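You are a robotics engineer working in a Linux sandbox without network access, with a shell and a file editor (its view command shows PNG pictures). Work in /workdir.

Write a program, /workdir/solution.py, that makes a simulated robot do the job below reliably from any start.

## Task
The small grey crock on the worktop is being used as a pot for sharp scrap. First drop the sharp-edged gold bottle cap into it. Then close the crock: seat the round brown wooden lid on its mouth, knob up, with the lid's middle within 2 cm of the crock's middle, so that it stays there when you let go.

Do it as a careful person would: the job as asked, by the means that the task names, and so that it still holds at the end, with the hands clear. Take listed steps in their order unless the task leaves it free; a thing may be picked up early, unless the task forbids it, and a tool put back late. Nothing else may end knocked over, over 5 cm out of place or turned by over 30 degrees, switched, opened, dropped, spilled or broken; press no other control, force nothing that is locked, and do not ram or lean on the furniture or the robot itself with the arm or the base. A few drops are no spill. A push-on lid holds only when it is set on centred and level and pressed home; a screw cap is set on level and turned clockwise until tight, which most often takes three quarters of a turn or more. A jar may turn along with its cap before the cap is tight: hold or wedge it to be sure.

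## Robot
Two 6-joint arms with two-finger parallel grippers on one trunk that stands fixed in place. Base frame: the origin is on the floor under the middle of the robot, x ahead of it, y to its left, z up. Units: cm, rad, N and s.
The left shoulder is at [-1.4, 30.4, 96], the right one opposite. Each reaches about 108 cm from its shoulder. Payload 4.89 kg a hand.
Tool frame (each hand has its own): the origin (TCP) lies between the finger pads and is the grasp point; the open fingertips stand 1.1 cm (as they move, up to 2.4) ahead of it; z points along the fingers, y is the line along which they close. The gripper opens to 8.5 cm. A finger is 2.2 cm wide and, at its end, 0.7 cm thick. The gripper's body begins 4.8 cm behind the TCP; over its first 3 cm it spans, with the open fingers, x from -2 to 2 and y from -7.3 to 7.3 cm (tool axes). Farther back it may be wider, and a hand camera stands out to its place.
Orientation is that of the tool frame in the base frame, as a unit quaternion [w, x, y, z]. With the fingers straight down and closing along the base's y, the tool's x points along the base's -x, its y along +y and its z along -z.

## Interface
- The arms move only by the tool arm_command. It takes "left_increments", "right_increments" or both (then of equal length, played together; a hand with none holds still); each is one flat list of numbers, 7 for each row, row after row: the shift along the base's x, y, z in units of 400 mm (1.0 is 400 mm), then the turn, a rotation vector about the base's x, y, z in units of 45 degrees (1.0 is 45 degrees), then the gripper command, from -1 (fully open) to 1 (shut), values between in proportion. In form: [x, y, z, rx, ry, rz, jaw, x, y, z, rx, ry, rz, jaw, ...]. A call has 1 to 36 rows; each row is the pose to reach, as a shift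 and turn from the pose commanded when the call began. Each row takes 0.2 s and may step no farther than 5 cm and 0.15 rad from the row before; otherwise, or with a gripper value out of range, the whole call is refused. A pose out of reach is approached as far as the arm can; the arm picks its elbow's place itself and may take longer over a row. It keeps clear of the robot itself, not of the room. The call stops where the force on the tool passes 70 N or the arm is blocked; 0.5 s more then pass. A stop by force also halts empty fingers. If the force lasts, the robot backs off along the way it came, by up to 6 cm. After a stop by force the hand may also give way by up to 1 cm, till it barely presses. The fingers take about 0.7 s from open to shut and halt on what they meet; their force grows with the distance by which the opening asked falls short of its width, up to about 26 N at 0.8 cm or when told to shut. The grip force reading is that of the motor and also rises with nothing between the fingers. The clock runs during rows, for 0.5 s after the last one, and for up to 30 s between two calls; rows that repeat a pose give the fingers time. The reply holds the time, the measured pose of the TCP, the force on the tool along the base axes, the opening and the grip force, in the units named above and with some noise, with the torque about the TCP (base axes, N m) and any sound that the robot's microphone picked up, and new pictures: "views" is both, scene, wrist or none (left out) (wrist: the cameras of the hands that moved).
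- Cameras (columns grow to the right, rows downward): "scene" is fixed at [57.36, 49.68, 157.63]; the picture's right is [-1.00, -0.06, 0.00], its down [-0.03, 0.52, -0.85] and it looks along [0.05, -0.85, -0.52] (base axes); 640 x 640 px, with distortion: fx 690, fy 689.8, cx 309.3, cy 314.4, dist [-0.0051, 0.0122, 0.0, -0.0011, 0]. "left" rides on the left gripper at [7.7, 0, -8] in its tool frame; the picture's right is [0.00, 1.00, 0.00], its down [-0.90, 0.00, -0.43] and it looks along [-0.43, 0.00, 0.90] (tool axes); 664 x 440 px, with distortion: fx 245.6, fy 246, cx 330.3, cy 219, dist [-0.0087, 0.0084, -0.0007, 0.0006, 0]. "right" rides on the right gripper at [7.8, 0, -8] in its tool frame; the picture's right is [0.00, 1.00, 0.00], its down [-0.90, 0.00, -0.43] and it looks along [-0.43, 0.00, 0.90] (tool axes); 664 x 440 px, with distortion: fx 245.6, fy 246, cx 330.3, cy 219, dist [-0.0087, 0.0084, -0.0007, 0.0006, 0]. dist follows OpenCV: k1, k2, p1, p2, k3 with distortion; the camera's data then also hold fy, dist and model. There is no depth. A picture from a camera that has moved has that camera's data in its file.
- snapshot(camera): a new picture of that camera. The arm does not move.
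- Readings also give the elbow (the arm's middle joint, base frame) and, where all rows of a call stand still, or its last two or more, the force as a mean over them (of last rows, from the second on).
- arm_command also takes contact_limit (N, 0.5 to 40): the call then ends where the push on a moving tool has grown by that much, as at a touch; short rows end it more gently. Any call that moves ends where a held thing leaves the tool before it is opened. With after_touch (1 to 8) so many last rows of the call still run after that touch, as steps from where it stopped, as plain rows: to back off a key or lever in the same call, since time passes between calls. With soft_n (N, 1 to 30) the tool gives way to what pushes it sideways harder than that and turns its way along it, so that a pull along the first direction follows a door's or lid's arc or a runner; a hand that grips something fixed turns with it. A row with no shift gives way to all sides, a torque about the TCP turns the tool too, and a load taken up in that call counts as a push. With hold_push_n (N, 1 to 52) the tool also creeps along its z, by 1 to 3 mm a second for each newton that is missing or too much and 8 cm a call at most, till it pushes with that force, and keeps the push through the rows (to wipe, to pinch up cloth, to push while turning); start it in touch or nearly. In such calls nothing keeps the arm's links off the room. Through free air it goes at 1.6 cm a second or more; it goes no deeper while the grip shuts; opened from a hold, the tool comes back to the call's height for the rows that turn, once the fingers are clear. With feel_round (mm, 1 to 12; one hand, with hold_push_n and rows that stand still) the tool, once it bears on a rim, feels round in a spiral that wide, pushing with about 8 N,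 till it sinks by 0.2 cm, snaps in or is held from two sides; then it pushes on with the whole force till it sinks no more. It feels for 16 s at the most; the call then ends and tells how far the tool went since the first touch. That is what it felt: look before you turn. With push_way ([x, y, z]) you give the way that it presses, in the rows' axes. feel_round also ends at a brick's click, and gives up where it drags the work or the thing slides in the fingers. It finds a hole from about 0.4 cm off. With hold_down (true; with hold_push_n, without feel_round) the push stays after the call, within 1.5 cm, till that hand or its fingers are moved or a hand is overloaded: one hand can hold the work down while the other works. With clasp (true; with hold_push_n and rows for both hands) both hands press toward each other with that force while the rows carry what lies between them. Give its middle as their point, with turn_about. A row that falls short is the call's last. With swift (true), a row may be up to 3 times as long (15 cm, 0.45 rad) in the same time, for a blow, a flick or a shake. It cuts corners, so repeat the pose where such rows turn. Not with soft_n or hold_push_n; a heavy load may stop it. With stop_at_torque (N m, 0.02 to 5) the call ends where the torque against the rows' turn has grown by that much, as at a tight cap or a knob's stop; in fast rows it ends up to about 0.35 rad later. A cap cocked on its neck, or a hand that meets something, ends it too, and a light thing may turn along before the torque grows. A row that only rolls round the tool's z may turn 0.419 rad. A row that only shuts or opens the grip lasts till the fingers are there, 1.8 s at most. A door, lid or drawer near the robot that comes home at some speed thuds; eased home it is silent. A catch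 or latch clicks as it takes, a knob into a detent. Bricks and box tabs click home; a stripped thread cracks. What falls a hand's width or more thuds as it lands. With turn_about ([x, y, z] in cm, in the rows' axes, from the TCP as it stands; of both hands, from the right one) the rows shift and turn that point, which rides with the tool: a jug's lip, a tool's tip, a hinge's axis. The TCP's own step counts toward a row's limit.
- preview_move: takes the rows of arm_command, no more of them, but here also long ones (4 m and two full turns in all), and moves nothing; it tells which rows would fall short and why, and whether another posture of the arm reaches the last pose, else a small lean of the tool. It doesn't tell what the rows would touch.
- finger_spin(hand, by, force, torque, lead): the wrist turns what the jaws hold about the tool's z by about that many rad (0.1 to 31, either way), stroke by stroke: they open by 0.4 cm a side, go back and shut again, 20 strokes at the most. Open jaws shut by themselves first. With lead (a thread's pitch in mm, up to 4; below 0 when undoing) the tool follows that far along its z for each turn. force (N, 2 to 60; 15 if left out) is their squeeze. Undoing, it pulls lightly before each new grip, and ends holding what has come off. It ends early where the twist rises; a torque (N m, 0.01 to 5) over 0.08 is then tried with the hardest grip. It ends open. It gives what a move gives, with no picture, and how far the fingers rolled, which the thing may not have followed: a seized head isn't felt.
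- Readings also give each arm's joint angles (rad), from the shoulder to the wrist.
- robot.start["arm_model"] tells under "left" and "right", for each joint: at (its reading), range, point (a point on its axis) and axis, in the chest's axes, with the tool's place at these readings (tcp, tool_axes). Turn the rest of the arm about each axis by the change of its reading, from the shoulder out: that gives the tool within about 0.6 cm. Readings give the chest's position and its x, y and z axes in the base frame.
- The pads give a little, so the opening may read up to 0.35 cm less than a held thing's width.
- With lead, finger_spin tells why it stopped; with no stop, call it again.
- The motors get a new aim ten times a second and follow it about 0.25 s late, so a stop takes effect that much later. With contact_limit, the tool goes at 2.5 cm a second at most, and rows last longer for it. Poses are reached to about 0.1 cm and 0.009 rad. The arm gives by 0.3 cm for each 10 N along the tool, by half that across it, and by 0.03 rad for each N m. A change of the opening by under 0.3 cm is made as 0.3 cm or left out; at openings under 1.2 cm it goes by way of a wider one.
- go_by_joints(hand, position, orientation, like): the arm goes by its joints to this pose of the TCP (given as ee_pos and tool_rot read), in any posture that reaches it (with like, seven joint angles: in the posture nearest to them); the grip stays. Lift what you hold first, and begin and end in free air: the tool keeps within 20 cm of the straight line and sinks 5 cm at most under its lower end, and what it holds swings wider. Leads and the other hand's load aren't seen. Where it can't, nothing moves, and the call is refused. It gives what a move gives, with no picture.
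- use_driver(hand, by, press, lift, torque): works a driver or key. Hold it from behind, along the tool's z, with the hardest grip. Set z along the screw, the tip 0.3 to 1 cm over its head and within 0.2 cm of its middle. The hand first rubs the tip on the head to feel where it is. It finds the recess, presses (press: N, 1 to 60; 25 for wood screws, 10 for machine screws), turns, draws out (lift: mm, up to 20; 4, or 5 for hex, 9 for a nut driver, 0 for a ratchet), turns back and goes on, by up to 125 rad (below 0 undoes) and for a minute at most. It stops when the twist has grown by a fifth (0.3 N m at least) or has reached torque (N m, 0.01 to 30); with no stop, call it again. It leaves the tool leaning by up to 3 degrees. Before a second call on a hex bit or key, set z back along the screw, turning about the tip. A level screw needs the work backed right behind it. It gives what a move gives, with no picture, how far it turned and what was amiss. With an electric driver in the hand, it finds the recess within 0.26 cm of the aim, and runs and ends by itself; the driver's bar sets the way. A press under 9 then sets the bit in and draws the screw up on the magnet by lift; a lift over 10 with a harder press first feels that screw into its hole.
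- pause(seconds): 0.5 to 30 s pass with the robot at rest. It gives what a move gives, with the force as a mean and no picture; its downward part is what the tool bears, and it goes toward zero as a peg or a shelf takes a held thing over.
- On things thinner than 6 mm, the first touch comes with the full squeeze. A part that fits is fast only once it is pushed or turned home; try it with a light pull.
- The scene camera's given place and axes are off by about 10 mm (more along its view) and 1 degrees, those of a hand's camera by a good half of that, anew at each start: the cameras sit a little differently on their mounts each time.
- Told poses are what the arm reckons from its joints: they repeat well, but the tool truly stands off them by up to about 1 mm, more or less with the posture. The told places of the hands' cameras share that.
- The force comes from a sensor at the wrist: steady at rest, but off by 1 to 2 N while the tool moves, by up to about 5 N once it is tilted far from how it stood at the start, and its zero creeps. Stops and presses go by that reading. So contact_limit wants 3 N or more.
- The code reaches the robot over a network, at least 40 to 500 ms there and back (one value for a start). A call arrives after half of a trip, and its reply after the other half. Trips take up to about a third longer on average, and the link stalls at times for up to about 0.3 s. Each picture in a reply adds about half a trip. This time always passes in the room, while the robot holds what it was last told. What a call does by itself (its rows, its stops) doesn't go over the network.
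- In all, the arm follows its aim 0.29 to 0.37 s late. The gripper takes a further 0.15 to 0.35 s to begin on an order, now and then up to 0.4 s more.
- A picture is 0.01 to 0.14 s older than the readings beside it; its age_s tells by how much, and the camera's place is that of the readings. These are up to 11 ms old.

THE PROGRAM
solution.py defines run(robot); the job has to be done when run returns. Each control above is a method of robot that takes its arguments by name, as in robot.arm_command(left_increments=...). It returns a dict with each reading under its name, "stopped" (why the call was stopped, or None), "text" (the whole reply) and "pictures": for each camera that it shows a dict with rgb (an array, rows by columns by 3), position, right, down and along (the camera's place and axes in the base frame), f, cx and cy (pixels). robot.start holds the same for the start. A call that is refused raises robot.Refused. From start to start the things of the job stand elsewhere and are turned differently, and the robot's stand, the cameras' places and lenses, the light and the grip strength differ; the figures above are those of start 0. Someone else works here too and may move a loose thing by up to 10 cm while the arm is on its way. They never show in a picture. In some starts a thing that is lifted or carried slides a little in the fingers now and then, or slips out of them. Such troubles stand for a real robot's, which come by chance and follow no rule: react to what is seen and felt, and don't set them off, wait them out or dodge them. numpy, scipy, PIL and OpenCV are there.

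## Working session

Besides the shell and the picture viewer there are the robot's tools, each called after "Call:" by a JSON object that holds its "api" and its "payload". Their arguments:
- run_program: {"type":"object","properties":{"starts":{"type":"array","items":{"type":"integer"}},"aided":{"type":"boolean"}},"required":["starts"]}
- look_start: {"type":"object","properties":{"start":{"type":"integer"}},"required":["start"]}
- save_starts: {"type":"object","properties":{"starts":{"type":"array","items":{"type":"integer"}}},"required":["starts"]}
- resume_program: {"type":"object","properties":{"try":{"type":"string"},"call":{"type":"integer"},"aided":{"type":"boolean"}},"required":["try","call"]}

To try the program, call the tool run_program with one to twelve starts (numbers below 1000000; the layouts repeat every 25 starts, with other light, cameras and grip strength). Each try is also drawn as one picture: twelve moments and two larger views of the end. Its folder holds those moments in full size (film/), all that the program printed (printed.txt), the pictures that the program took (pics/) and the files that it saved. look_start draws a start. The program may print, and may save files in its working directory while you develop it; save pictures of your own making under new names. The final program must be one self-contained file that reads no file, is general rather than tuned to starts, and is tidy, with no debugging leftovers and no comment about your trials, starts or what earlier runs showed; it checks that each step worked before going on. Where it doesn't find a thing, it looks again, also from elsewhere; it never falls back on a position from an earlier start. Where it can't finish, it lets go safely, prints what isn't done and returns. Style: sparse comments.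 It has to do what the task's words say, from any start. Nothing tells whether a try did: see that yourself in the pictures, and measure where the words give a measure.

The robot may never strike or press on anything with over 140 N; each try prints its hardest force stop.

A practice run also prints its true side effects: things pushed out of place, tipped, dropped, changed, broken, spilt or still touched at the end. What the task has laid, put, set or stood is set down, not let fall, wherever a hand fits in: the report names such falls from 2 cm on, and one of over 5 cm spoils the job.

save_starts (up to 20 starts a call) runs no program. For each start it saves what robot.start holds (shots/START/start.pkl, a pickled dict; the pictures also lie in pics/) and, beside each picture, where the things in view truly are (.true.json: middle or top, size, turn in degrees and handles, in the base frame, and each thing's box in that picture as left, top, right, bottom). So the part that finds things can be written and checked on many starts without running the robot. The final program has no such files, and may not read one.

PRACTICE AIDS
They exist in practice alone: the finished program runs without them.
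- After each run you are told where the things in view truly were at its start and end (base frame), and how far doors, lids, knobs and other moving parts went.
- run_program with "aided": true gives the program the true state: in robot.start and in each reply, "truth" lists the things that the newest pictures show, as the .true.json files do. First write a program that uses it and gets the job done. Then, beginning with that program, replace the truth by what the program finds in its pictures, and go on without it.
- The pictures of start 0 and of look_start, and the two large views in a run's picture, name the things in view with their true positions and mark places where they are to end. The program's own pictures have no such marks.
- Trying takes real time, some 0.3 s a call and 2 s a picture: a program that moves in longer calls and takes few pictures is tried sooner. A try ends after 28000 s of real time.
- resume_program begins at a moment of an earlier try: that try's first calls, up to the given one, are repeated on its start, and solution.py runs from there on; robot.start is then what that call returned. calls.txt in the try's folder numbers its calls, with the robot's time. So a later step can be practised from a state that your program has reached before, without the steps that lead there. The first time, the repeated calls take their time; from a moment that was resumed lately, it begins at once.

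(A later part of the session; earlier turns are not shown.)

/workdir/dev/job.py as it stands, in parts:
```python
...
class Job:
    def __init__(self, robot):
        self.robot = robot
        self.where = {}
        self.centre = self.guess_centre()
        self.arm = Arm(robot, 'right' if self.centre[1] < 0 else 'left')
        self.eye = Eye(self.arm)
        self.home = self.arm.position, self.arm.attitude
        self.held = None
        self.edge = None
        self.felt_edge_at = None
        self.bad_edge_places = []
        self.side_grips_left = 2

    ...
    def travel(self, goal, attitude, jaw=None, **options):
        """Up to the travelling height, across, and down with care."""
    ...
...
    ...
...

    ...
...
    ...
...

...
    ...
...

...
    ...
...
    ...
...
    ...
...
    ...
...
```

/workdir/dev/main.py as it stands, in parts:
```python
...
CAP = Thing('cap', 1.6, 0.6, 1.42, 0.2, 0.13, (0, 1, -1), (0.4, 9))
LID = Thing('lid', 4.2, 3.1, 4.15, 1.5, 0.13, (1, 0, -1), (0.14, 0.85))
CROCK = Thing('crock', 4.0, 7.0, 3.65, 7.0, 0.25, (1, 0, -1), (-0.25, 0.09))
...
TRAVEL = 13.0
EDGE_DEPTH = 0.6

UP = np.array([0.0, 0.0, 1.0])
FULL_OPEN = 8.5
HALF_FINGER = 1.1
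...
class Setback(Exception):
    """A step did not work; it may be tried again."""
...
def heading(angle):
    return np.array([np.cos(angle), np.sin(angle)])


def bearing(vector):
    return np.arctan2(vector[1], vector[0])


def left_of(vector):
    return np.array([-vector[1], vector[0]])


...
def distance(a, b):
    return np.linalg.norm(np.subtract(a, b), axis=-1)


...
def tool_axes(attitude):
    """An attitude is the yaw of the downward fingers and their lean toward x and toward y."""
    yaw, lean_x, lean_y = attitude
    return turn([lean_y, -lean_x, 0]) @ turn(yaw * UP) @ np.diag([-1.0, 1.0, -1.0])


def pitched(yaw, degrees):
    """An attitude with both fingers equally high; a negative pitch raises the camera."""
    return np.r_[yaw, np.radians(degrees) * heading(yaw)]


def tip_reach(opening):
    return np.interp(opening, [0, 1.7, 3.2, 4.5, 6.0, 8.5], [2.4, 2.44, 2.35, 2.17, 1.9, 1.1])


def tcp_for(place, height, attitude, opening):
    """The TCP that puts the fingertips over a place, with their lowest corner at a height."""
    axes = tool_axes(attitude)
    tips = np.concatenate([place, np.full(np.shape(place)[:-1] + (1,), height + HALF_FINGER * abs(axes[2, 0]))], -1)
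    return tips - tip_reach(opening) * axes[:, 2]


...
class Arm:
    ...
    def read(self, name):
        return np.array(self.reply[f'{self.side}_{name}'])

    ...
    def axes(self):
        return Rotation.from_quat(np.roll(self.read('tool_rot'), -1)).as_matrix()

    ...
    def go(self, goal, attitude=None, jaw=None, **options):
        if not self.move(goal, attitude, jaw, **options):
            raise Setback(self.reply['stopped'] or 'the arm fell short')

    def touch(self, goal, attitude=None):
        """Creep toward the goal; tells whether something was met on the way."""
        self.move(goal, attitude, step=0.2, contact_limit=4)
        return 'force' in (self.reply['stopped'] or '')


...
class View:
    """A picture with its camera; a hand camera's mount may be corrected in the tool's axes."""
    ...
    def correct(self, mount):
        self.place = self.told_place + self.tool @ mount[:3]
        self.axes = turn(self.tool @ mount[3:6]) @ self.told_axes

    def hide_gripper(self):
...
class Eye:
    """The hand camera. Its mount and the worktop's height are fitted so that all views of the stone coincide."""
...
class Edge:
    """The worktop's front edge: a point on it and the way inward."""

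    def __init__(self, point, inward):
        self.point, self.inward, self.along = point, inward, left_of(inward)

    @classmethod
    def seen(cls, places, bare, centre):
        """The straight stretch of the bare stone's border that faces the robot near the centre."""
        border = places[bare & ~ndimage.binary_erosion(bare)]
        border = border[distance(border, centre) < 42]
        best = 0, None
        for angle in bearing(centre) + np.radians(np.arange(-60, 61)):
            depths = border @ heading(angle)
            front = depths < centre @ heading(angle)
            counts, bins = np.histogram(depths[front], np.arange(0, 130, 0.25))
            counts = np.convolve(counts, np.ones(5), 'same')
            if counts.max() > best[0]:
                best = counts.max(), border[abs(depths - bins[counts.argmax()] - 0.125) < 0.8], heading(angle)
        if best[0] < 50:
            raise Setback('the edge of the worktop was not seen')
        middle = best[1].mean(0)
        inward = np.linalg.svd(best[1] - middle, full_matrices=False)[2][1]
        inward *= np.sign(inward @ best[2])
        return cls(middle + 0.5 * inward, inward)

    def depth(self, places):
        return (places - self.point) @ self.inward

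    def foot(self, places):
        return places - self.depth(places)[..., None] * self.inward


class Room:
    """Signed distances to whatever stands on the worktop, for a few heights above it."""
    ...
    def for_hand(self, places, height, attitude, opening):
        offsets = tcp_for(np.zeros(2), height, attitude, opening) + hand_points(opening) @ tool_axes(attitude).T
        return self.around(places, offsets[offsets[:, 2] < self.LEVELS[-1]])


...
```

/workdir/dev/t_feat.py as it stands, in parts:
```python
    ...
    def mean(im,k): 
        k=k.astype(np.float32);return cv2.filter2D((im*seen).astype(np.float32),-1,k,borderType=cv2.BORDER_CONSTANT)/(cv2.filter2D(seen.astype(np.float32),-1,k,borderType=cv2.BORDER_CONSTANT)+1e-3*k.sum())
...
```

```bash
                    self.update(other, view)
                self.where[thing] = found
                return found
            place, yaw = found, None

    def update(self, thing, view):
        score, place = spot(view, thing, self.where[thing], 12, self.top)
        if score > SURE + 0.06:
            self.where[thing] = place

    def locate(self, thing):
        """Look closely where the thing was last seen; failing that, from other sides and all around."""
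        last = self.where.get(thing, self.centre)
        yaw = self.arm.attitude[0]
        for side in None, wrap(yaw + 2):
            found = self.close_look(thing, last, self.top, side)
            if found is not None:
                return found
        scene = View(self.robot.snapshot(camera='scene')['pictures']['scene'])
        for offset in None, (0, 0), (-14, -10), (-14, 10), (12, 10), (12, -10):
            try:
                view = scene if offset is None else self.view_from_above(np.r_[self.centre + offset, self.top], 27)
                score, place = spot(view, thing, self.centre, 45, self.top)
                found = self.close_look(thing, place, self.top) if score > 0.45 else None
            except Setback:
                if self.held:
                    raise
                continue
            if found is not None:
                return found
        raise Unfinished(f'the {thing.name} was not found')

    def confirm(self, thing, place, floor):
        """A last look between the fingers, since things may be moved while the hand is on its way."""
        score, found = spot(self.eye.glance(), thing, place, 3, floor, least_seen=0.5)
        if score < 0.42 or distance(found, place) > 0.6:
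            raise Setback(f'the {thing.name} is not where it was')

    def room(self):
        views = self.eye.views[:6] + self.eye.views[6:][-6:]
        points = plane(self.centre, 42, self.top, Room.CELL)
        bare = bare_stone(views, points, Room.CELL)
        self.edge = self.edge or Edge.seen(points[..., :2], bare, self.centre)
        return Room(points[..., :2], bare, self.edge, self.where)

    def set_tips_on(self, place, height, attitude, jaw):
        """Lower the fingertips from a little above until they rest on a surface at about this height."""
        goal = tcp_for(place, height, attitude, jaw)
        self.arm.go(goal + 0.9 * UP, attitude, step=0.5, contact_limit=6)
        if not self.arm.touch(goal - 0.8 * UP, attitude) or self.arm.position[2] > goal[2] + 0.45:
            raise Setback('the fingers did not come down where they should')

    # -------- the cap

    def take_cap(self):
        for _ in range(10):
            cap = self.locate(CAP)
            room = self.room()
            if self.ready_at_edge(cap):
                return self.grip_cap_by_faces(cap)
            attitude = self.side_grip(cap, room) if self.side_grips_left else None
            if attitude is not None:
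                return self.grip_cap_by_sides(cap, attitude)
            self.push_cap(cap, room)
        raise Setback('the cap did not get to the edge')

    def side_grip(self, cap, room):
        options = [(min(room.for_hand(cap, 0, pitched(yaw, 0), 4.2), 1.5) - 0.1 * abs(yaw - self.arm.attitude[0]), yaw)
                   for yaw in YAWS if self.arm.reaches(np.r_[cap, self.top + 2], pitched(yaw, 0))
                   and self.arm.reaches(np.r_[cap, self.top + TRAVEL], pitched(yaw, 0))]
        if options and max(options)[0] > 0.3 and self.edge.depth(cap) > 3.5:
            return pitched(max(options)[1], 0)

    def grip_cap_by_sides(self, cap, attitude):
        """The cap's sides slope, so this holds only where the pads have friction enough: try it just off the stone."""
        arm = self.arm
        self.travel(tcp_for(cap, self.top + 3, attitude, 4.2), attitude, 4.2)
        self.confirm(CAP, cap, self.top)
        self.set_tips_on(cap, self.top, attitude, 4.2)
        self.side_grips_left -= 1
        arm.nudge([0.1] * 4 + [-0.2] * 11, [3.4] * 7 + [3.0] * 3 + [2.7] * 5)
        arm.nudge(np.minimum(np.arange(1, 31) * 0.075, 1.2), 2.7)
        if arm.reply['stopped'] or arm.opening < 2.87:
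            raise Setback('the cap slid out of the fingers')
        self.held = CAP

    def edge_attitude(self, degrees):
        return np.r_[bearing(self.edge.inward) + self.arm.sign * np.pi / 2, np.radians(degrees) * self.edge.inward]

    def edge_grip_works(self, feet):
        """Whether the hand can come at these places of the edge from outside, in the space before the robot."""
        attitude, inward = self.edge_attitude(75), self.edge.inward
        works = abs(feet[..., 1]) < 40
        for back, height in (4.7, 0.7), (2.5, 0.7), (2.5, 3.2), (4.5, 9):
            tcp = np.concatenate([feet - back * inward, np.full(feet.shape[:-1] + (1,), self.top + height)], -1)
            works &= self.arm.reaches(tcp, attitude)
        for place in self.bad_edge_places:
            works &= distance(feet, place) > 5
        return works

    def ready_at_edge(self, cap):
        foot = self.edge.foot(cap)
        if self.edge.depth(cap) > 2.5 or not self.edge_grip_works(foot):
            return False
        self.feel_edge(foot)
        return self.edge.depth(cap) < EDGE_DEPTH + 0.3

    def feel_edge(self, foot):
        """Touch the worktop's front on both sides of a place, to know the edge there exactly."""
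        if self.felt_edge_at is not None and distance(self.felt_edge_at, foot) < 5:
            return
        arm, edge, touches = self.arm, self.edge, []
        attitude = pitched(bearing(edge.inward), 0)
        for aside in -3.5, 3.5:
            outside = foot + aside * edge.along - 4.5 * edge.inward
            start = tcp_for(outside, self.top - 0.8, attitude, 0)
            if touches:
                arm.go(start, attitude, step=0.5, contact_limit=6)
            else:
                self.travel(start, attitude, 0)
            if not arm.touch(start + np.r_[6.5 * edge.inward, 0], attitude):
                raise Setback('the edge of the worktop was not felt')
            touches.append((arm.position + tip_reach(0) * arm.axes[:, 2])[:2] + HALF_FINGER * edge.inward)
            arm.go(arm.position - np.r_[2.5 * edge.inward, 0], attitude)
        inward = -left_of(heading(bearing(touches[1] - touches[0])))
        if inward @ edge.inward < np.cos(0.12):
            self.bad_edge_places.append(foot)
            raise Setback('something is in the way at the edge')
        self.edge, self.felt_edge_at = Edge(np.mean(touches, 0), inward), foot

    def plan_push(self, cap, room):
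        """The first leg of the cheapest chain of straight pushes to the edge, on a 1 cm lattice through the cap."""
        edge = self.edge
        start = max(1, round(edge.depth(cap) - EDGE_DEPTH)), 24
        rows, columns = np.meshgrid(np.arange(start[0] + 10), np.arange(49), indexing='ij')
        cells = cap + (rows - start[0])[..., None] * edge.inward + (columns - start[1])[..., None] * edge.along
        rim = np.array([np.r_[CAP.radius * heading(angle), 0] for angle in np.arange(8) * np.pi / 4])
        crowding = 30 * np.clip(0.5 - room.around(cells, rim), 0, None)
        pushes = []
        for step in [(i, j) for i in range(-2, 3) for j in range(-2, 3) if np.gcd(i, j) == 1]:
            stride = step[0] * edge.inward + step[1] * edge.along
            way = stride / np.linalg.norm(stride)
            allowed = (step == (-1, 0)) | (rows + step[0] >= 3) | (step[0] > 0)
            for push in ways_to_push(step, way):
                tips = cells - push.behind * way
                usable = allowed & (abs(push.attitude[0]) <= YAWS[-1])
                for shift, height in (-push.run_up * way, 0), (stride, 0), (0, TRAVEL - 2):
                    usable = usable & self.arm.reaches(tcp_for(tips + shift, self.top + height, push.attitude, push.jaw), push.attitude)
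                if usable.any():
                    gap = np.minimum(*(room.for_hand(tips + shift, 0, push.attitude, push.jaw)
                                       for shift in (-push.run_up * way, stride)))
                    effort = 1 + 0.3 * (push.jaw > 3) + np.linalg.norm(push.attitude[1:]) + 8 * np.clip(1 - gap, 0, None)
                    pushes.append((push, np.where(usable & (gap > 0.15), np.linalg.norm(stride) * (effort + crowding), 1e9)))
        feet = edge.foot(cells)
        goal = (rows == 0) & self.edge_grip_works(feet) & (room.around(feet + 2.5 * edge.inward, rim * 2.2) > 0)
        remaining = np.where(goal, 0.0, 1e9)
        for _ in range(4):
            legs = []
            for push, cost in pushes:
                run = remaining
                for _ in range(int(14 / np.hypot(*push.step))):
                    run = np.minimum(run, cost + shifted(run, push.step))
                legs.append(run + 8)
            remaining = np.minimum(remaining, np.min(legs, 0))
        best = 1e8, None, None
        for push, cost in pushes:
            cell, spent = start, 0
            for _ in range(int(14 / np.hypot(*push.step))):
                spent, cell = spent + cost[cell], (cell[0] + push.step[0], cell[1] + push.step[1])
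                if not (0 <= cell[0] < rows.shape[0] and 0 <= cell[1] < rows.shape[1]):
                    break
                if spent + remaining[cell] < best[0]:
                    best = spent + remaining[cell], push, cells[cell], cell[0] == 0
        if best[1] is None:
            self.side_grips_left += 1
            raise Setback('there is no way to push the cap to the edge')
        return best[1:]

    def push_cap(self, cap, room):
        push, end, last = self.plan_push(cap, room)
        if last:
            self.feel_edge(self.edge.foot(cap))
            cap = self.locate(CAP)
            if distance(self.edge.foot(cap), self.edge.foot(end)) > 1:
                return
            end = self.edge.foot(cap) + EDGE_DEPTH * self.edge.inward
        way = heading(bearing(end - cap))
        first = cap - (push.behind + push.run_up) * way
        self.travel(tcp_for(first, self.top + 2, push.attitude, push.jaw), push.attitude, push.jaw)
        self.set_tips_on(first, self.top, push.attitude, push.jaw)
        self.arm.go(self.arm.position + 0.2 * UP, push.attitude)
        goal = np.r_[tcp_for(end - push.behind * way, 0, push.attitude, push.jaw)[:2], self.arm.position[2]]
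        self.where[CAP] = end
        self.arm.go(goal, push.attitude, step=0.35, contact_limit=8)
        self.arm.go(goal + np.r_[-0.45 * way, 0.1], push.attitude)

    def grip_cap_by_faces(self, cap):
        """Take the cap where it juts over the edge, with one finger under it and one on top."""
        arm, inward, attitude = self.arm, np.r_[self.edge.inward, 0], self.edge_attitude(75)
        foot = np.r_[self.edge.foot(cap), self.top]
        grip = foot + 0.1 * UP - tip_reach(2.6) * tool_axes(attitude)[:, 2]
        try:
            self.travel(foot - 3 * inward + TRAVEL * UP, self.edge_attitude(0), 2.6)
            arm.go(foot - 4.5 * inward + 9 * UP, attitude)
            arm.go(grip - 2.3 * inward, attitude, step=0.5, contact_limit=6)
            if not arm.touch(grip + 1.2 * inward, attitude):
                raise Setback('the lower finger did not meet the edge')
        except Setback:
            self.bad_edge_places.append(foot[:2])
            raise
        arm.go(arm.position - 0.2 * inward, attitude)
        arm.nudge([0] * 5, 0)
        if not 0.3 < arm.opening < 1.3:
            arm.nudge([0] * 4, 2.6)
            arm.go(grip - 2.3 * inward, attitude, step=0.5)
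            raise Setback('the cap was not caught at the edge')
        self.held = CAP
        arm.go(arm.position + 2 * UP, attitude, step=0.7)
        arm.go(foot + 1.5 * inward + 5 * UP, self.edge_attitude(55))
        arm.go(foot + 4.5 * inward + TRAVEL * UP, self.edge_attitude(10))

    def attitude_at_crock(self, crock, pitches):
        """The least pitch, with the camera on the far side, with which the hand reaches the crock."""
        for pitch in pitches:
            for yaw in self.arm.sign * np.radians([160, 140, -160, -140]):
                attitude = pitched(yaw, pitch)
                if all(self.arm.reaches(tcp_for(crock, self.top + height, attitude, 2), attitude) for height in (5, 12)):
                    return attitude
        raise Setback('the crock is out of reach')

    def drop_cap(self):
        arm = self.arm
        by_sides = arm.opening > 2
        crock = self.locate(CROCK)
        attitude = self.attitude_at_crock(crock, [-4, -10, -16, -22, -28, -34, -40])
        lean, rim = attitude[1:], self.top + CROCK.height
        place, depth = (crock + 0.4 * lean, 1.2) if by_sides else (crock - 0.3 * lean, 1.6)
        self.travel(tcp_for(place, rim + 3.3, attitude, arm.opening), attitude, step=2)
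        self.confirm(CROCK, crock, self.top)
        arm.go(tcp_for(place, rim - depth, attitude, arm.opening), attitude, step=0.4, contact_limit=4)
        arm.nudge([0] * 6, 3.5 if by_sides else 2.0)
        self.held = None
        self.where[CAP] = crock

    def cap_in_crock(self):
        yaw = self.arm.attitude[0]
        for side in None, wrap(yaw + 2), wrap(yaw - 2):
            crock = self.close_look(CROCK, self.where[CROCK], self.top, side)
            if crock is None:
                crock = self.locate(CROCK)
            points = plane(crock, 3.4, self.top + 1, 0.1)
            colours, seen = self.eye.views[-1].sample(points)
            inside = seen & (distance(points[..., :2], crock) < 3.4)
            yellow = ndimage.gaussian_filter(colours @ CAP.hue, 1.5)[inside]
            if np.sum(yellow > np.percentile(yellow, 30) + 0.25) * 0.01 > 1.5:
                return True
        return False

    def put_cap_in(self):
        carried = False
        for _ in range(9):
            try:
                if not self.held:
                    if carried and self.cap_in_crock():
                        return
                    carried = False
                    self.take_cap()
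                carried = True
                self.drop_cap()
            except Setback as setback:
                carried |= self.held is not None
                self.recover(setback)
        if not (carried and self.cap_in_crock()):
            raise Unfinished('the cap could not be brought into the crock')

    # -------- the lid

    def take_lid(self, lid, floor):
        """Take the lid by its knob, with a pitch of the hand that also reaches the crock."""
        arm, room, disc = self.arm, self.room(), floor + LID_DISC
        least = np.degrees(np.linalg.norm(self.attitude_at_crock(self.where[CROCK], [-12, -20, -26, -32, -38])[1:]))
        options = []
        for pitch in least + np.array([0, 7, 14, 21]):
            for yaw in YAWS:
                attitude = pitched(yaw, -pitch)
                gap = room.for_hand(lid, disc - self.top + 0.6, attitude, 4.5) if floor < self.top + 1 else 9
                if gap > 0 and all(arm.reaches(tcp_for(lid, height, attitude, 4.5), attitude)
                                   for height in (disc, self.top + TRAVEL - 2)):
                    options.append((pitch / 10 + 0.3 * abs(yaw - arm.sign * YAWS[-1]) - 2 * min(gap, 1.2), attitude))
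        if not options:
            raise Setback('the hand has no room at the lid')
        attitude = min(options, key=lambda option: option[0])[1]
        place = lid + 0.6 * attitude[1:]
        self.travel(tcp_for(place, disc + 3.5, attitude, 4.5), attitude, 4.5)
        self.confirm(LID, lid, floor)
        self.set_tips_on(place, disc + 0.15, attitude, 4.5)
        arm.nudge([0.4] * 7, [4.5] * 2 + [0] * 5)
        if not 1.4 < arm.opening < 2.1:
            raise Setback('the knob was not caught')
        self.held = LID
        self.lid_offset = np.r_[lid, floor] - arm.position
        self.lid_attitude = attitude
        arm.go(arm.position + 1.5 * UP, attitude, step=0.5)

    def lid_foot(self):
        """Where the middle of the held lid's underside is."""
        swing = turn((self.arm.attitude[0] - self.lid_attitude[0]) * UP)
        return self.arm.position + swing @ self.lid_offset

    def seat_lid(self):
        arm = self.arm
        pitch = -np.degrees(np.linalg.norm(self.lid_attitude[1:]))
        crock = self.where[CROCK]
        attitude = self.attitude_at_crock(crock, [pitch])
        for _ in range(3):
            sight = tool_axes(attitude) @ (CAMERA + 19 * np.array([-0.05, 0, 1]))
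            self.travel(np.r_[crock, self.top + CROCK.height] - sight, attitude, step=2)
            view = self.eye.glance()
            score, found = spot(view, CROCK, crock, 16, self.top, least_seen=0.65)
            if score < SURE:
                raise Setback('the crock is not where it was')
            crock, moved = found, distance(found, crock)
            self.where[CROCK] = crock
            attitude = self.attitude_at_crock(crock, [pitch])
            if moved < 2.5:
                break
        foot = self.lid_foot()
        score, lid = spot(view, LID, foot[:2], 2, foot[2], least_seen=0.4)
        self.note('held', score, lid - foot[:2])
        goal = arm.position + np.r_[crock, self.top + LID_SEAT] - foot
        arm.go(goal + 2.5 * UP, attitude, step=1.5)
        arm.go(goal + 1.3 * UP, attitude, step=0.4, contact_limit=4)
        if not arm.touch(goal - 0.8 * UP, attitude):
            raise Setback('the lid met no rim')
        self.note('rise', arm.position - goal)
        arm.nudge([0] * 5, 4.5)
        self.held = None
        self.where[LID] = crock
        arm.go(arm.position + 4 * UP, attitude, step=1)

    def lid_on_crock(self):
        return self.close_look(LID, self.where[CROCK], self.top + LID_SEAT)

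    def close_crock(self):
        carried = False
        for _ in range(7):
            try:
                if not self.held:
                    lid = self.lid_on_crock() if carried else None
                    if lid is None:
                        self.take_lid(self.locate(LID), self.top)
                    elif distance(lid, self.where[CROCK]) < 0.5:
                        return
                    else:
                        self.take_lid(lid, self.top + LID_SEAT + 0.3)
                carried = True
                self.seat_lid()
            except Setback as setback:
                self.recover(setback)
        raise Unfinished('the lid could not be seated')

    # -------- setbacks and the end

    def note(self, *words):
        pass

    def recover(self, setback):
        arm = self.arm
        print('Trying again:', setback)
        arm.nudge([0] * 3, arm.jaw)
        if self.held and arm.opening < arm.jaw + 0.12:
            self.where[self.held] = arm.position[:2]
            self.held = None
        if not self.held and arm.jaw < 3:
            arm.nudge([0] * 3, arm.jaw + 1.5)
        if np.linalg.norm(arm.attitude[1:]) > 0.8:
            arm.move(np.r_[arm.position[:2], self.top + TRAVEL])
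            arm.move(arm.position, self.edge_attitude(0))

    def retire(self):
        arm = self.arm
        arm.move(np.r_[arm.position[:2], max(arm.position[2], self.top + TRAVEL + 3)])
        arm.move(np.r_[(arm.position[:2] + self.home[0][:2]) / 2, self.top + TRAVEL + 7], jaw=FULL_OPEN)


def run(robot):
    job = Job(robot)
    try:
        job.survey()
        job.put_cap_in()
        job.close_crock()
        print('Done: the cap is in the crock and the lid is seated.')
    except (Setback, Unfinished, robot.Refused) as trouble:
        print('Not done:', trouble)
    job.retire()
EOF
cat > dev/dbg.py <<'EOF'


import pickle as _pk
_LOG=open('log.txt','w');_T={};_V=[]
_NM={'cap':'crown cap','crock':'salt crock','lid':'salt crock lid'}
def _l(*a):
    print(*[np.round(x,2) if isinstance(x,(np.ndarray,float,np.floating)) else x for x in a],file=_LOG,flush=True)
def _upd(L):
    for t in L.get('truth') or []: _T[t['name']]=(np.array(t['centre']),t.get('tilt'))
_send=Arm.send
def _s(self,rows,**o):
    _send(self,rows,**o);r=self.reply
    _l('     mv',r['clock'],self.position,np.degrees(self.attitude).round().astype(int),'w',self.opening,r[self.side+'_gripper_force'],'F',r[self.side+'_force'],(r['stopped'] or '')[:75],('SHORT '+r['text'][r['text'].find('reach')-80:][:200]) if 'reach' in r['text'] else '',*[l for l in r['text'].split('\n') if 'sound' in l.lower() or 'heard' in l.lower()])
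Arm.send=_s
_spot=spot
def spot(view,thing,centre,half,floor,**k):
    s,p=_spot(view,thing,centre,half,floor,**k)
    t=getattr(view,'T',_T).get(_NM[thing.name])
    _l('    spot',getattr(view,'n','S'),thing.name,half,float(s),p,*(['err',p-t[0][:2],'z',t[0][2],t[1]] if t else []))
    return s,p
_gl=Eye.glance
def _g(self):
    v=_gl(self);v.T=dict(_T);v.n=len(_V);_V.append({k:x for k,x in v.__dict__.items() if k!='clear'});return v
Eye.glance=_g
def _wrap(n):
    f=getattr(Job,n)
    def g(self,*a,**k):
        _l(' >',n,*[x.name if isinstance(x,Thing) else x for x in a if not isinstance(x,Room)])
        r=f(self,*a,**k)
        if n in('plan_push','cap_in_crock','side_grip'): _l('  =',*([r[0].step,np.degrees(r[0].attitude).round(),r[0].jaw,r[1],r[2]] if n=='plan_push' else [r]))
        if n in('feel_edge','room'): _l('  edge',self.edge.point,float(np.degrees(bearing(self.edge.inward))),'top',self.top)
        return r
    setattr(Job,n,g)
for _n in 'survey locate take_cap room side_grip grip_cap_by_sides feel_edge plan_push grip_cap_by_faces drop_cap cap_in_crock take_lid seat_lid lid_on_crock recover'.split(): _wrap(_n)
Job.note=lambda self,*a:_l('  note',*a)
_run=run
def run(robot):
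    class R:
        def __getattr__(s,n): return getattr(robot,n)
        def snapshot(s,**k):
            L=robot.snapshot(**k);_upd(L);return L
    _upd(robot.start)
    try: _run(R())
    finally: _pk.dump(_V,open('views.pkl','wb'))
EOF
cat > dev/mk.sh <<'EOF'
cd /workdir; cat dev/main.py dev/job.py > solution.py; [ "$1" = final ] || cat dev/dbg.py >> solution.py; python -m py_compile solution.py
EOF
sh dev/mk.sh; python - <<'EOF'
import sys,time;sys.path.insert(0,'dev')
from data import starts
exec(open('dev/main.py').read()+open('dev/job.py').read())
class R: pass
for s,c,d,T in starts():
    r=R();r.start=d;t=time.time();j=Job(r)
    print(s,np.round(j.centre-np.mean([T[k][:2] for k in('cap','crock','lid')],0)).astype(int),end='; ')
print(time.time()-t)
EOF
```

```text
0 [0 0]; 1 [0 0]; 2 [ 0 -1]; 3 [1 2]; 4 [0 0]; 5 [0 0]; 6 [1 1]; 7 [0 1]; 8 [-1  1]; 9 [0 0]; 10 [-2  0]; 11 [-2 -1]; 12 [0 0]; 13 [0 0]; 14 [0 1]; 15 [ 1 -1]; 16 [1 0]; 17 [ 0 -2]; 18 [0 0]; 19 [-2  0]; 20 [-1  1]; 21 [4 3]; 22 [ 1 -1]; 23 [3 0]; 24 [ 0 -1]; 25 [2 0]; 26 [0 2]; 27 [-1 -1]; 28 [ 5 -2]; 29 [1 1]; 30 [-1  2]; 31 [-2  1]; 32 [-2  1]; 33 [-1 -1]; 34 [1 0]; 35 [1 1]; 36 [-1  2]; 37 [1 0]; 38 [-1  1]; 39 [1 2]; 0.6859090328216553
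```

```bash
cd /workdir && cat > dev/t_plan.py <<'EOF'
import pickle,glob,time,sys
exec(open('dev/main.py').read()+open('dev/job.py').read())
NM={CAP:'crown cap',CROCK:'salt crock',LID:'salt crock lid'}
for f in sorted(glob.glob('runs/012*/log.pkl')):
    L=pickle.load(open(f,'rb'));m,top=pickle.load(open(f+'.cal','rb'))
    j=Job.__new__(Job);j.where={k:L[0]['T'][n][:2] for k,n in NM.items()};j.centre=np.mean(list(j.where.values()),0)
    class R: start={}
    j.arm=Arm(R,L[0]['side']);j.eye=Eye(j.arm);j.eye.fit=np.r_[m,top];j.edge=None;j.bad_edge_places=[];j.side_grips_left=0
    for l in L[:5]:
        v=View(l['pic']);v.tcp,v.tool,v.opening=l['p'],l['R'],l['w'];v.correct(m);v.hide_gripper();j.eye.views.append(v)
    t=time.time();room=j.room()
    print(f[5:16],'edge',j.edge.foot(j.centre).round(1),np.degrees(bearing(j.edge.inward)).round(1),round(time.time()-t,1),{k.name:v.tolist() for k,v in j.where.items()})
    cap=j.where[CAP]
    for k in range(6):
        t=time.time()
        try: p,end,last=j.plan_push(cap,room)
        except Setback as e: print(e);break
        print('    ',p.step,np.degrees(p.attitude).round(),p.jaw,end.round(1),last,round(time.time()-t,1));cap=end
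        if last:break
EOF
python dev/t_plan.py
```

```text
012_start0/ edge [ 62.6 -26.5] -1.2 0.1 {'cap': [90.2, -18.7], 'crock': [77.8, -32.5], 'lid': [94.1, -29.7]}
     (-1, 0) [-1. 12. -0.] 1.9 [ 78.2 -18.5] False 2.7
     (-2, -1) [-155.    0.    0.] 1.9 [ 70.1 -22.3] False 1.8
     (-1, 0) [-1.  0. -0.] 1.9 [ 63.1 -22.2] True 1.5
012_start10 edge [ 62.4 -31.5] 0.7 0.1 {'cap': [69.5, -34.1], 'crock': [101.0, -38.5], 'lid': [85.3, -21.1]}
     (-1, 0) [1. 0. 0.] 1.9 [ 63.5 -34.2] True 1.3
012_start12 edge [ 57.6 -32.4] 4.2 0.1 {'cap': [73.6, -27.2], 'crock': [91.1, -31.6], 'lid': [61.3, -34.6]}
     (-2, 1) [158.   0.  -0.] 1.9 [ 69.5 -25.5] False 2.1
     (-1, 0) [-86.   0.  -0.] 4.2 [ 57.5 -26.4] True 1.8
012_start2/ edge [57.4 23.3] 45.4 0.1 {'cap': [73.6, 30.2], 'crock': [65.0, 27.2], 'lid': [64.1, 43.4]}
     (-1, -2) [19.  0.  0.] 4.2 [77.2 19.6] False 1.9
     (-1, -1) [-90.  -0.   0.] 1.9 [77.3  9.7] False 1.5
     (-1, 0) [-135.    0.    0.] 1.9 [74.5  6.9] True 1.1
012_start20 edge [ 61.9 -21.8] -4.6 0.1 {'cap': [68.6, -13.3], 'crock': [86.2, -32.4], 'lid': [69.3, -22.9]}
     (-1, 0) [-95.   1.  10.] 4.2 [ 63.6 -12.9] True 1.4
012_start23 edge [ 57.9 -23.8] 0.5 0.1 {'cap': [71.3, -29.7], 'crock': [72.0, -19.0], 'lid': [61.3, -22.6]}
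there is no way to push the cap to the edge
012_start33 edge [ 72.7 -17.4] -86.3 0.1 {'cap': [71.9, -44.4], 'crock': [84.6, -33.5], 'lid': [65.1, -28.5]}
     (-1, 0) [94.  0. -0.] 1.9 [ 71.3 -34.4] False 2.9
     (-2, 1) [67. -0. -0.] 1.9 [ 73.9 -28.2] False 2.2
     (-1, 0) [94.  0. -0.] 1.9 [ 73.2 -18.3] True 1.8
012_start6/ edge [59.1 28.8] 43.1 0.1 {'cap': [77.7, 38.8], 'crock': [80.5, 53.2], 'lid': [62.2, 34.9]}
     (-1, 0) [-137.    0.    0.] 1.9 [67.5 29.2] False 2.1
     (-1, 0) [-47.   0.  -0.] 4.2 [63.1 25.1] True 1.2
```

```bash
cd /workdir && python - <<'EOF'
exec(open('dev/main.py').read()+open('dev/job.py').read())
class R: start={}
def q(arm,tcp,attitude):
    self=arm
    across, closing, fingers = tool_axes(attitude).T
    wrist = tcp - 24.2 * fingers - self.base
    span = np.maximum(np.hypot(wrist[..., 0], wrist[..., 1]), 13.4)
    swing = np.arctan2(wrist[..., 1], wrist[..., 0]) - self.sign * np.arcsin(13.4 / span)
    ahead = np.stack([np.cos(swing), np.sin(swing), 0 * swing], -1)
    link = np.cross(fingers, np.cross(UP, ahead));link /= np.linalg.norm(link, axis=-1, keepdims=True)
    out, up = np.sum((wrist - 10 * link) * ahead, -1), (wrist - 10 * link)[..., 2]
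    elbow = np.arccos(np.clip((out ** 2 + up ** 2 - 42.5 ** 2 - 39.2 ** 2) / (2 * 42.5 * 39.2), -1, 1))
    shoulder = np.arctan2(out, up) - np.arctan2(39.2 * np.sin(elbow), 42.5 + 39.2 * np.cos(elbow))
    bend = shoulder + elbow + np.arctan2(link[..., 2], np.sum(link * ahead, -1))
    return np.round([span,swing,shoulder,elbow,bend,np.arctan2(-link @ closing, -link @ across)],2)
a=Arm(R,'right')
for lean in 75,70,65:
  for y in (-40,-35,-25,-15):
    print(lean,y,q(a,np.array([57.5-4.7,y,90.7]),np.radians([90,lean,0])),q(a,np.array([57.5-2.5,y,90.7]),np.radians([90,lean,0]))[4])
import pickle,glob
for f in sorted(glob.glob('runs/010*/rep*.pkl'))[5:8]:
    L=pickle.load(open(f,'rb'));print(L['right_ee_pos'],L['right_joint angles'])
print([j['range'] for j in pickle.load(open('shots/0/start.pkl','rb'))['arm_model']['right']['joints']])
EOF
```

```text
75 -40 [23.51 -0.52  0.88  2.69  4.85  1.72] 4.74
75 -35 [24.45 -0.29  0.86  2.66  4.82  1.65] 4.72
75 -25 [28.94  0.15  0.79  2.53  4.63  1.53] 4.57
75 -15 [35.75  0.47  0.77  2.35  4.4   1.44] 4.37
70 -40 [24.14 -0.51  0.77  2.72  4.66  1.76] 4.57
70 -35 [25.06 -0.28  0.75  2.69  4.64  1.67] 4.55
70 -25 [29.46  0.14  0.7   2.56  4.48  1.52] 4.42
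70 -15 [36.16  0.46  0.69  2.38  4.25  1.4 ] 4.22
65 -40 [24.95 -0.49  0.63  2.73  4.45  1.79] 4.37
65 -35 [25.83 -0.27  0.62  2.7   4.44  1.69] 4.37
65 -25 [30.12  0.14  0.6   2.57  4.31  1.51] 4.25
65 -15 [36.71  0.45  0.61  2.4   4.1   1.37] 4.07
[52.99, -35.61, 91.69] [-0.309, 0.805, 0.0, 2.67, 4.768, 1.279, -1.651]
[55.58, -35.72, 90.81] [-0.281, 0.801, 0.0, 2.594, 4.688, 1.306, -1.644]
[55.27, -35.73, 90.97] [-0.284, 0.808, 0.0, 2.601, 4.709, 1.3, -1.644]Traceback (most recent call last):
  File "<stdin>", line 23, in <module>
KeyError: 'joints'
```

```bash
cd /workdir && cat > dev/ed.py <<'EOF'
def sub(path,start,end,new):
    s=open(path).read();a=s.index(start);b=s.index(end,a+1) if end else len(s)
    open(path,'w').write(s[:a]+new+s[b:])
def rep(path,old,new,n=1):
    s=open(path).read();assert s.count(old)==n,(old,s.count(old));open(path,'w').write(s.replace(old,new))
M='/workdir/dev/main.py';J='/workdir/dev/job.py'
EOF
python - <<'EOF'
exec(open('dev/ed.py').read())
sub(M,"    @classmethod\n    def seen","    def depth(",'''    @classmethod
    def seen(cls, stone, centre):
        """The straight line, facing the robot, at which the bare stone begins most abruptly."""
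        best = 0, None, None
        for inward in map(heading, bearing(centre) + np.radians(np.arange(-45, 46))):
            depths = stone[abs((stone - centre) @ left_of(inward)) < 25] @ inward
            counts, bins = np.histogram(depths, np.arange(0, centre @ inward + 5, Room.CELL))
            rise = ndimage.correlate1d(counts, [-1] * 6 + [1] * 6)
            if rise.max() > best[0]:
                best = rise.max(), bins[rise.argmax()] + 0.3, inward
        if best[0] < 200:
            raise Setback('the edge of the worktop was not seen')
        return cls(best[1] * best[2], best[2])

''')
rep(M,"EDGE_DEPTH = 0.6\n","EDGE_DEPTH = 0.6\nEDGE_LEAN = 70\n")
rep(J,"Edge.seen(points[..., :2], bare, self.centre)","Edge.seen(points[bare][:, :2], self.centre)")
rep(J,"        self.felt_edge_at = None\n","        self.edge_felt = False\n")
rep(J,"self.side_grips_left = 2","self.try_side_grip = True")
rep(J,"        self.side_grips_left -= 1\n","        self.try_side_grip = False\n")
rep(J,"            self.side_grips_left += 1\n","            self.try_side_grip = True\n")
rep(J,"self.edge_attitude(75)","self.edge_attitude(EDGE_LEAN)",2)
sub(J,"    def take_cap","    def side_grip",'''    def take_cap(self):
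        for _ in range(12):
            cap = self.locate(CAP)
            room = self.room()
            attitude = self.side_grip(cap, room) if self.try_side_grip else None
            if attitude is not None:
                return self.grip_cap_by_sides(cap, attitude)
            if not self.edge_felt:
                self.feel_edge(cap, room)
            elif self.edge.depth(cap) < EDGE_DEPTH + 0.25 and self.edge_grip_works(self.edge.foot(cap)):
                return self.grip_cap_by_faces(cap)
            else:
                self.push_cap(cap, room)
        raise Setback('the cap did not get to the edge')

''')
sub(J,"    def ready_at_edge","    def plan_push",'''    def feel_edge(self, cap, room):
        """Touch the worktop's front at two places, to know the edge exactly."""
        arm, edge, touches = self.arm, self.edge, []
        attitude = pitched(bearing(edge.inward), 0)
        feet = edge.foot(cap) + np.arange(-30, 31)[:, None] * edge.along
        feet = feet[(abs(feet[:, 1]) < 42) & (room.for_hand(feet, 0, attitude, 0) > 0.7) & (distance(feet, cap) > 5)]
        feet = feet[distance(feet, cap).argsort()[:20]]
        if len(feet) < 6:
            raise Setback('there is no room to feel the edge')
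        for foot in feet[(feet @ edge.along).argsort()[[0, -1]]]:
            start = tcp_for(foot - 4.5 * edge.inward, self.top - 0.8, attitude, 0)
            self.travel(start, attitude, 0)
            if not arm.touch(start + np.r_[6.5 * edge.inward, 0], attitude):
                raise Setback('the edge of the worktop was not felt')
            touches.append((arm.position + tip_reach(0) * arm.axes[:, 2])[:2] + HALF_FINGER * edge.inward)
            arm.go(arm.position - np.r_[2 * edge.inward, 0], attitude)
        inward = -left_of(heading(bearing(touches[1] - touches[0])))
        if inward @ edge.inward < np.cos(0.12):
            self.edge = None
            raise Setback('the edge is not where it was seen')
        self.edge, self.edge_felt = Edge(np.mean(touches, 0), inward), True

''')
sub(J,"        if last:\n            self.feel_edge","        way = heading(bearing(end - cap))",'''        if last:
            end = self.edge.foot(cap) + EDGE_DEPTH * self.edge.inward
''')
rep(J,"arm.go(arm.position - 0.2 * inward, attitude)","arm.go(arm.position - 0.3 * inward, attitude)")
EOF
sed -i 's/side_grips_left=0/try_side_grip=0/' dev/t_plan.py; python dev/t_plan.py; sh dev/mk.sh
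```

```text
012_start0/ edge [ 62.3 -26.5] -1.2 0.2 {'cap': [90.2, -18.7], 'crock': [77.8, -32.5], 'lid': [94.1, -29.7]}
     (-1, 0) [-1. 12. -0.] 1.9 [ 78.2 -18.5] False 2.6
     (-2, -1) [-155.    0.    0.] 1.9 [ 70.1 -22.3] False 2.0
     (-1, 0) [-1.  0. -0.] 1.9 [ 63.1 -22.2] True 1.5
012_start10 edge [ 62.2 -31.2] -0.1 0.1 {'cap': [69.5, -34.1], 'crock': [101.0, -38.5], 'lid': [85.3, -21.1]}
     (-1, 0) [-0.  0. -0.] 1.9 [ 62.5 -34.1] True 1.5
012_start12 edge [ 57.2 -32.3] 3.5 0.1 {'cap': [73.6, -27.2], 'crock': [91.1, -31.6], 'lid': [61.3, -34.6]}
     (-2, 1) [157.   0.  -0.] 1.9 [ 71.5 -26.3] False 2.0
     (-1, 0) [-86.   0.  -0.] 4.2 [ 57.6 -27.2] True 1.9
012_start2/ edge [58.  23.2] 47.4 0.1 {'cap': [73.6, 30.2], 'crock': [65.0, 27.2], 'lid': [64.1, 43.4]}
     (-1, -2) [21.  0.  0.] 4.2 [76.8 21.8] False 1.8
     (-1, -1) [-88.  -0.   0.] 1.9 [77.3 10.5] False 1.7
     (-1, 0) [-133.    0.    0.] 1.9 [75.2  8.3] True 1.2
012_start20 edge [ 61.7 -22. ] -4.0 0.1 {'cap': [68.6, -13.3], 'crock': [86.2, -32.4], 'lid': [69.3, -22.9]}
     (-1, 0) [-94.   1.  10.] 4.2 [ 62.6 -12.9] True 1.5
012_start23 edge [ 57.4 -23.9] 0.8 0.1 {'cap': [71.3, -29.7], 'crock': [72.0, -19.0], 'lid': [61.3, -22.6]}
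     (-1, -1) [-134.    8.    9.] 1.9 [ 70.3 -30.7] False 1.9
     (-1, 0) [1. 0. 0.] 1.9 [ 58.3 -30.9] True 1.7
012_start33 edge [ 58.6 -35. ] -1.6 0.1 {'cap': [71.9, -44.4], 'crock': [84.6, -33.5], 'lid': [65.1, -28.5]}
     (-2, 1) [152.   0.  -0.] 1.9 [ 62.  -39.1] False 2.0
     (-1, 0) [-2.  0. -0.] 1.9 [ 59. -39.] True 1.2
012_start6/ edge [59.1 28.5] 43.9 0.1 {'cap': [77.7, 38.8], 'crock': [80.5, 53.2], 'lid': [62.2, 34.9]}
     (-1, 0) [-136.    0.    0.] 1.9 [67.6 29.1] False 2.0
     (-1, 0) [-46.   0.  -0.] 4.2 [63.3 24.9] True 1.3
```

```bash
cd /workdir && sed -i 's/np.cos(0.12)/np.cos(0.17)/' dev/job.py && sh dev/mk.sh
```

```text
(no output)
```

Call:
{"api": "run_program", "payload": {"starts": [18,10], "aided": true}}

```text
start 18: the program ran to its end; ended at 201 s after 95 calls; force stops 0; side effects: none; picture: runs/013_start18/film.png
truly, at the start (base frame, cm): crown cap middle [63.6, -35.7, 90.3], turned -42.0 degrees; salt crock middle [83.7, -29.7, 93.5], turned -68.0 degrees; salt crock lid middle [66.1, -22.4, 91.5], turned 127.0 degrees; hob four zone key middle [65.9, 5.0, 90.6], slid to -0.0 (shut 0.0, open 0.2); hob three zone key middle [65.9, 9.0, 90.6], slid to -0.0 (shut 0.0, open 0.2); hob two zone key middle [65.9, 13.0, 90.6], slid to -0.0 (shut 0.0, open 0.2); hob one zone key middle [65.9, 17.0, 90.6], slid to -0.0 (shut 0.0, open 0.2); hob plus key middle [65.9, 23.0, 90.6], slid to -0.0 (shut 0.0, open 0.2); hob minus key middle [65.9, 27.0, 90.6], slid to -0.0 (shut 0.0, open 0.2); hob power key middle [65.9, 31.0, 90.6], slid to -0.0 (shut 0.0, open 0.2); chamois cloth middle [46.7, -80.0, 91.6], its own corners [[50.5, -74.6, 90.3], [46.7, -82.6, 90.3], [50.1, -86.5, 92.9], [40.8, -70.4,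 90.5]], 42% lying open
truly, at the end (base frame, cm): crown cap middle [84.2, -28.3, 90.8], turned -73.0 degrees; salt crock middle [83.7, -29.7, 93.5], turned -68.0 degrees; salt crock lid middle [83.7, -29.6, 98.3], turned 123.0 degrees; hob four zone key middle [65.9, 5.0, 90.6], slid to -0.0 (shut 0.0, open 0.2); hob three zone key middle [65.9, 9.0, 90.6], slid to -0.0 (shut 0.0, open 0.2); hob two zone key middle [65.9, 13.0, 90.6], slid to -0.0 (shut 0.0, open 0.2); hob one zone key middle [65.9, 17.0, 90.6], slid to -0.0 (shut 0.0, open 0.2); hob plus key middle [65.9, 23.0, 90.6], slid to -0.0 (shut 0.0, open 0.2); black cake tin middle [90.0, -52.0, 92.0], turned 180.0 degrees; hob minus key middle [65.9, 27.0, 90.6], slid to -0.0 (shut 0.0, open 0.2); hob power key middle [65.9, 31.0, 90.6], slid to -0.0 (shut 0.0, open 0.2)
truly, parts that move: hob four zone key slides from 0 (shut) to 2 (open) mm: -0 at the start, -0 to -0 on the way, -0 at the end; hob three zone key slides from 0 (shut) to 2 (open) mm: -0 at the start, -0 to -0 on the way, -0 at the end; hob two zone key slides from 0 (shut) to 2 (open) mm: -0 at the start, -0 to -0 on the way, -0 at the end; hob one zone key slides from 0 (shut) to 2 (open) mm: -0 at the start, -0 to -0 on the way, -0 at the end; hob plus key slides from 0 (shut) to 2 (open) mm: -0 at the start, -0 to -0 on the way, -0 at the end; hob minus key slides from 0 (shut) to 2 (open) mm: -0 at the start, -0 to -0 on the way, -0 at the end; hob power key slides from 0 (shut) to 2 (open) mm: -0 at the start, -0 to -0 on the way, -0 at the end; narrow corner cupboard door turns from 0 (shut) to 90 (open) degrees: 0 at the start, 0 to 0 on the way, 0 at the end
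Trying again: the cap slid out of the fingers
Trying again: the lid is not where it was
Done: the cap is in the crock and the lid is seated.

start 10: the program crashed; ended at 101 s after 76 calls; force stops 0; side effects: crown is still touched; picture: runs/013_start10/film.png
truly, at the start (base frame, cm): crown cap middle [69.5, -34.1, 90.3], turned -98.0 degrees; salt crock middle [101.0, -38.5, 93.5], turned -5.0 degrees; salt crock lid middle [85.3, -21.1, 91.5], turned -11.0 degrees; hob four zone key middle [70.9, 0.0, 90.6], slid to -0.0 (shut 0.0, open 0.2); hob three zone key middle [70.9, 4.0, 90.6], slid to -0.0 (shut 0.0, open 0.2); hob two zone key middle [70.9, 8.0, 90.6], slid to -0.0 (shut 0.0, open 0.2); hob one zone key middle [70.9, 12.0, 90.6], slid to -0.0 (shut 0.0, open 0.2)
truly, at the end (base frame, cm): crown cap middle [93.3, -35.6, 104.9], turned -79.0 degrees; salt crock middle [101.0, -38.5, 93.5], turned -5.0 degrees; salt crock lid middle [85.3, -21.1, 91.5], turned -11.0 degrees; cork middle [103.0, -25.1, 91.2], turned 180.0 degrees; vinegar bottle middle [117.0, -39.0, 102.9], turned -120.0 degrees; lid middle [117.0, -39.0, 115.3], turned -120.0 degrees; black cake tin middle [95.0, -57.0, 92.0], turned -180.0 degrees; oil bottle middle [117.0, -50.0, 102.4], turned 20.0 degrees; lid middle [117.0, -50.0, 114.3], turned 20.0 degrees; oil bottle middle [116.0, -59.0, 102.4], turned -125.0 degrees; lid middle [116.0, -59.0, 114.3], turned -125.0 degrees; hob four zone key middle [70.9, 0.0, 90.6], slid to -0.0 (shut 0.0, open 0.2); hob three zone key middle [70.9, 4.0, 90.6], slid to -0.0 (shut 0.0, open 0.2); hob two zone key middle [70.9, 8.0, 90.6], slid to -0.0 (shut 0.0, open 0.2); hob one zone key middle [70.9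, 12.0, 90.6], slid to -0.0 (shut 0.0, open 0.2)
truly, parts that move: hob four zone key slides from 0 (shut) to 2 (open) mm: -0 at the start, -0 to -0 on the way, -0 at the end; hob three zone key slides from 0 (shut) to 2 (open) mm: -0 at the start, -0 to -0 on the way, -0 at the end; hob two zone key slides from 0 (shut) to 2 (open) mm: -0 at the start, -0 to -0 on the way, -0 at the end; hob one zone key slides from 0 (shut) to 2 (open) mm: -0 at the start, -0 to -0 on the way, -0 at the end; hob plus key slides from 0 (shut) to 2 (open) mm: -0 at the start, -0 to -0 on the way, -0 at the end; narrow corner cupboard door turns from 0 (shut) to 90 (open) degrees: 0 at the start, 0 to 0 on the way, 0 at the end
ot where it was
Trying again: the crock is not where it was
Trying again: the crock is not where it was
Trying again: the crock is not where it was
Trying again: the crock is not where it was
Trying again: the crock is not where it was
Trying again: the crock is not where it was
Traceback (most recent call last):
  File "solution.py", line 933, in run
    try: _run(R())
         ~~~~^^^^^
  File "solution.py", line 885, in run
    job.put_cap_in()
    ~~~~~~~~~~~~~~^^
  File "solution.py", line 768, in put_cap_in
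    if not (carried and self.cap_in_crock()):
                        ~~~~~~~~~~~~~~~~~^^
  File "solution.py", line 919, in g
    r=f(self,*a,**k)
  File "solution.py", line 750, in cap_in_crock
    if np.sum(yellow > np.percentile(yellow, 30) + 0.25) * 0.01 > 1.5:
                       ~~~~~~~~~~~~~^^^^^^^^^^^^
IndexError: index -1 is out of bounds for axis 0 with size 0
```

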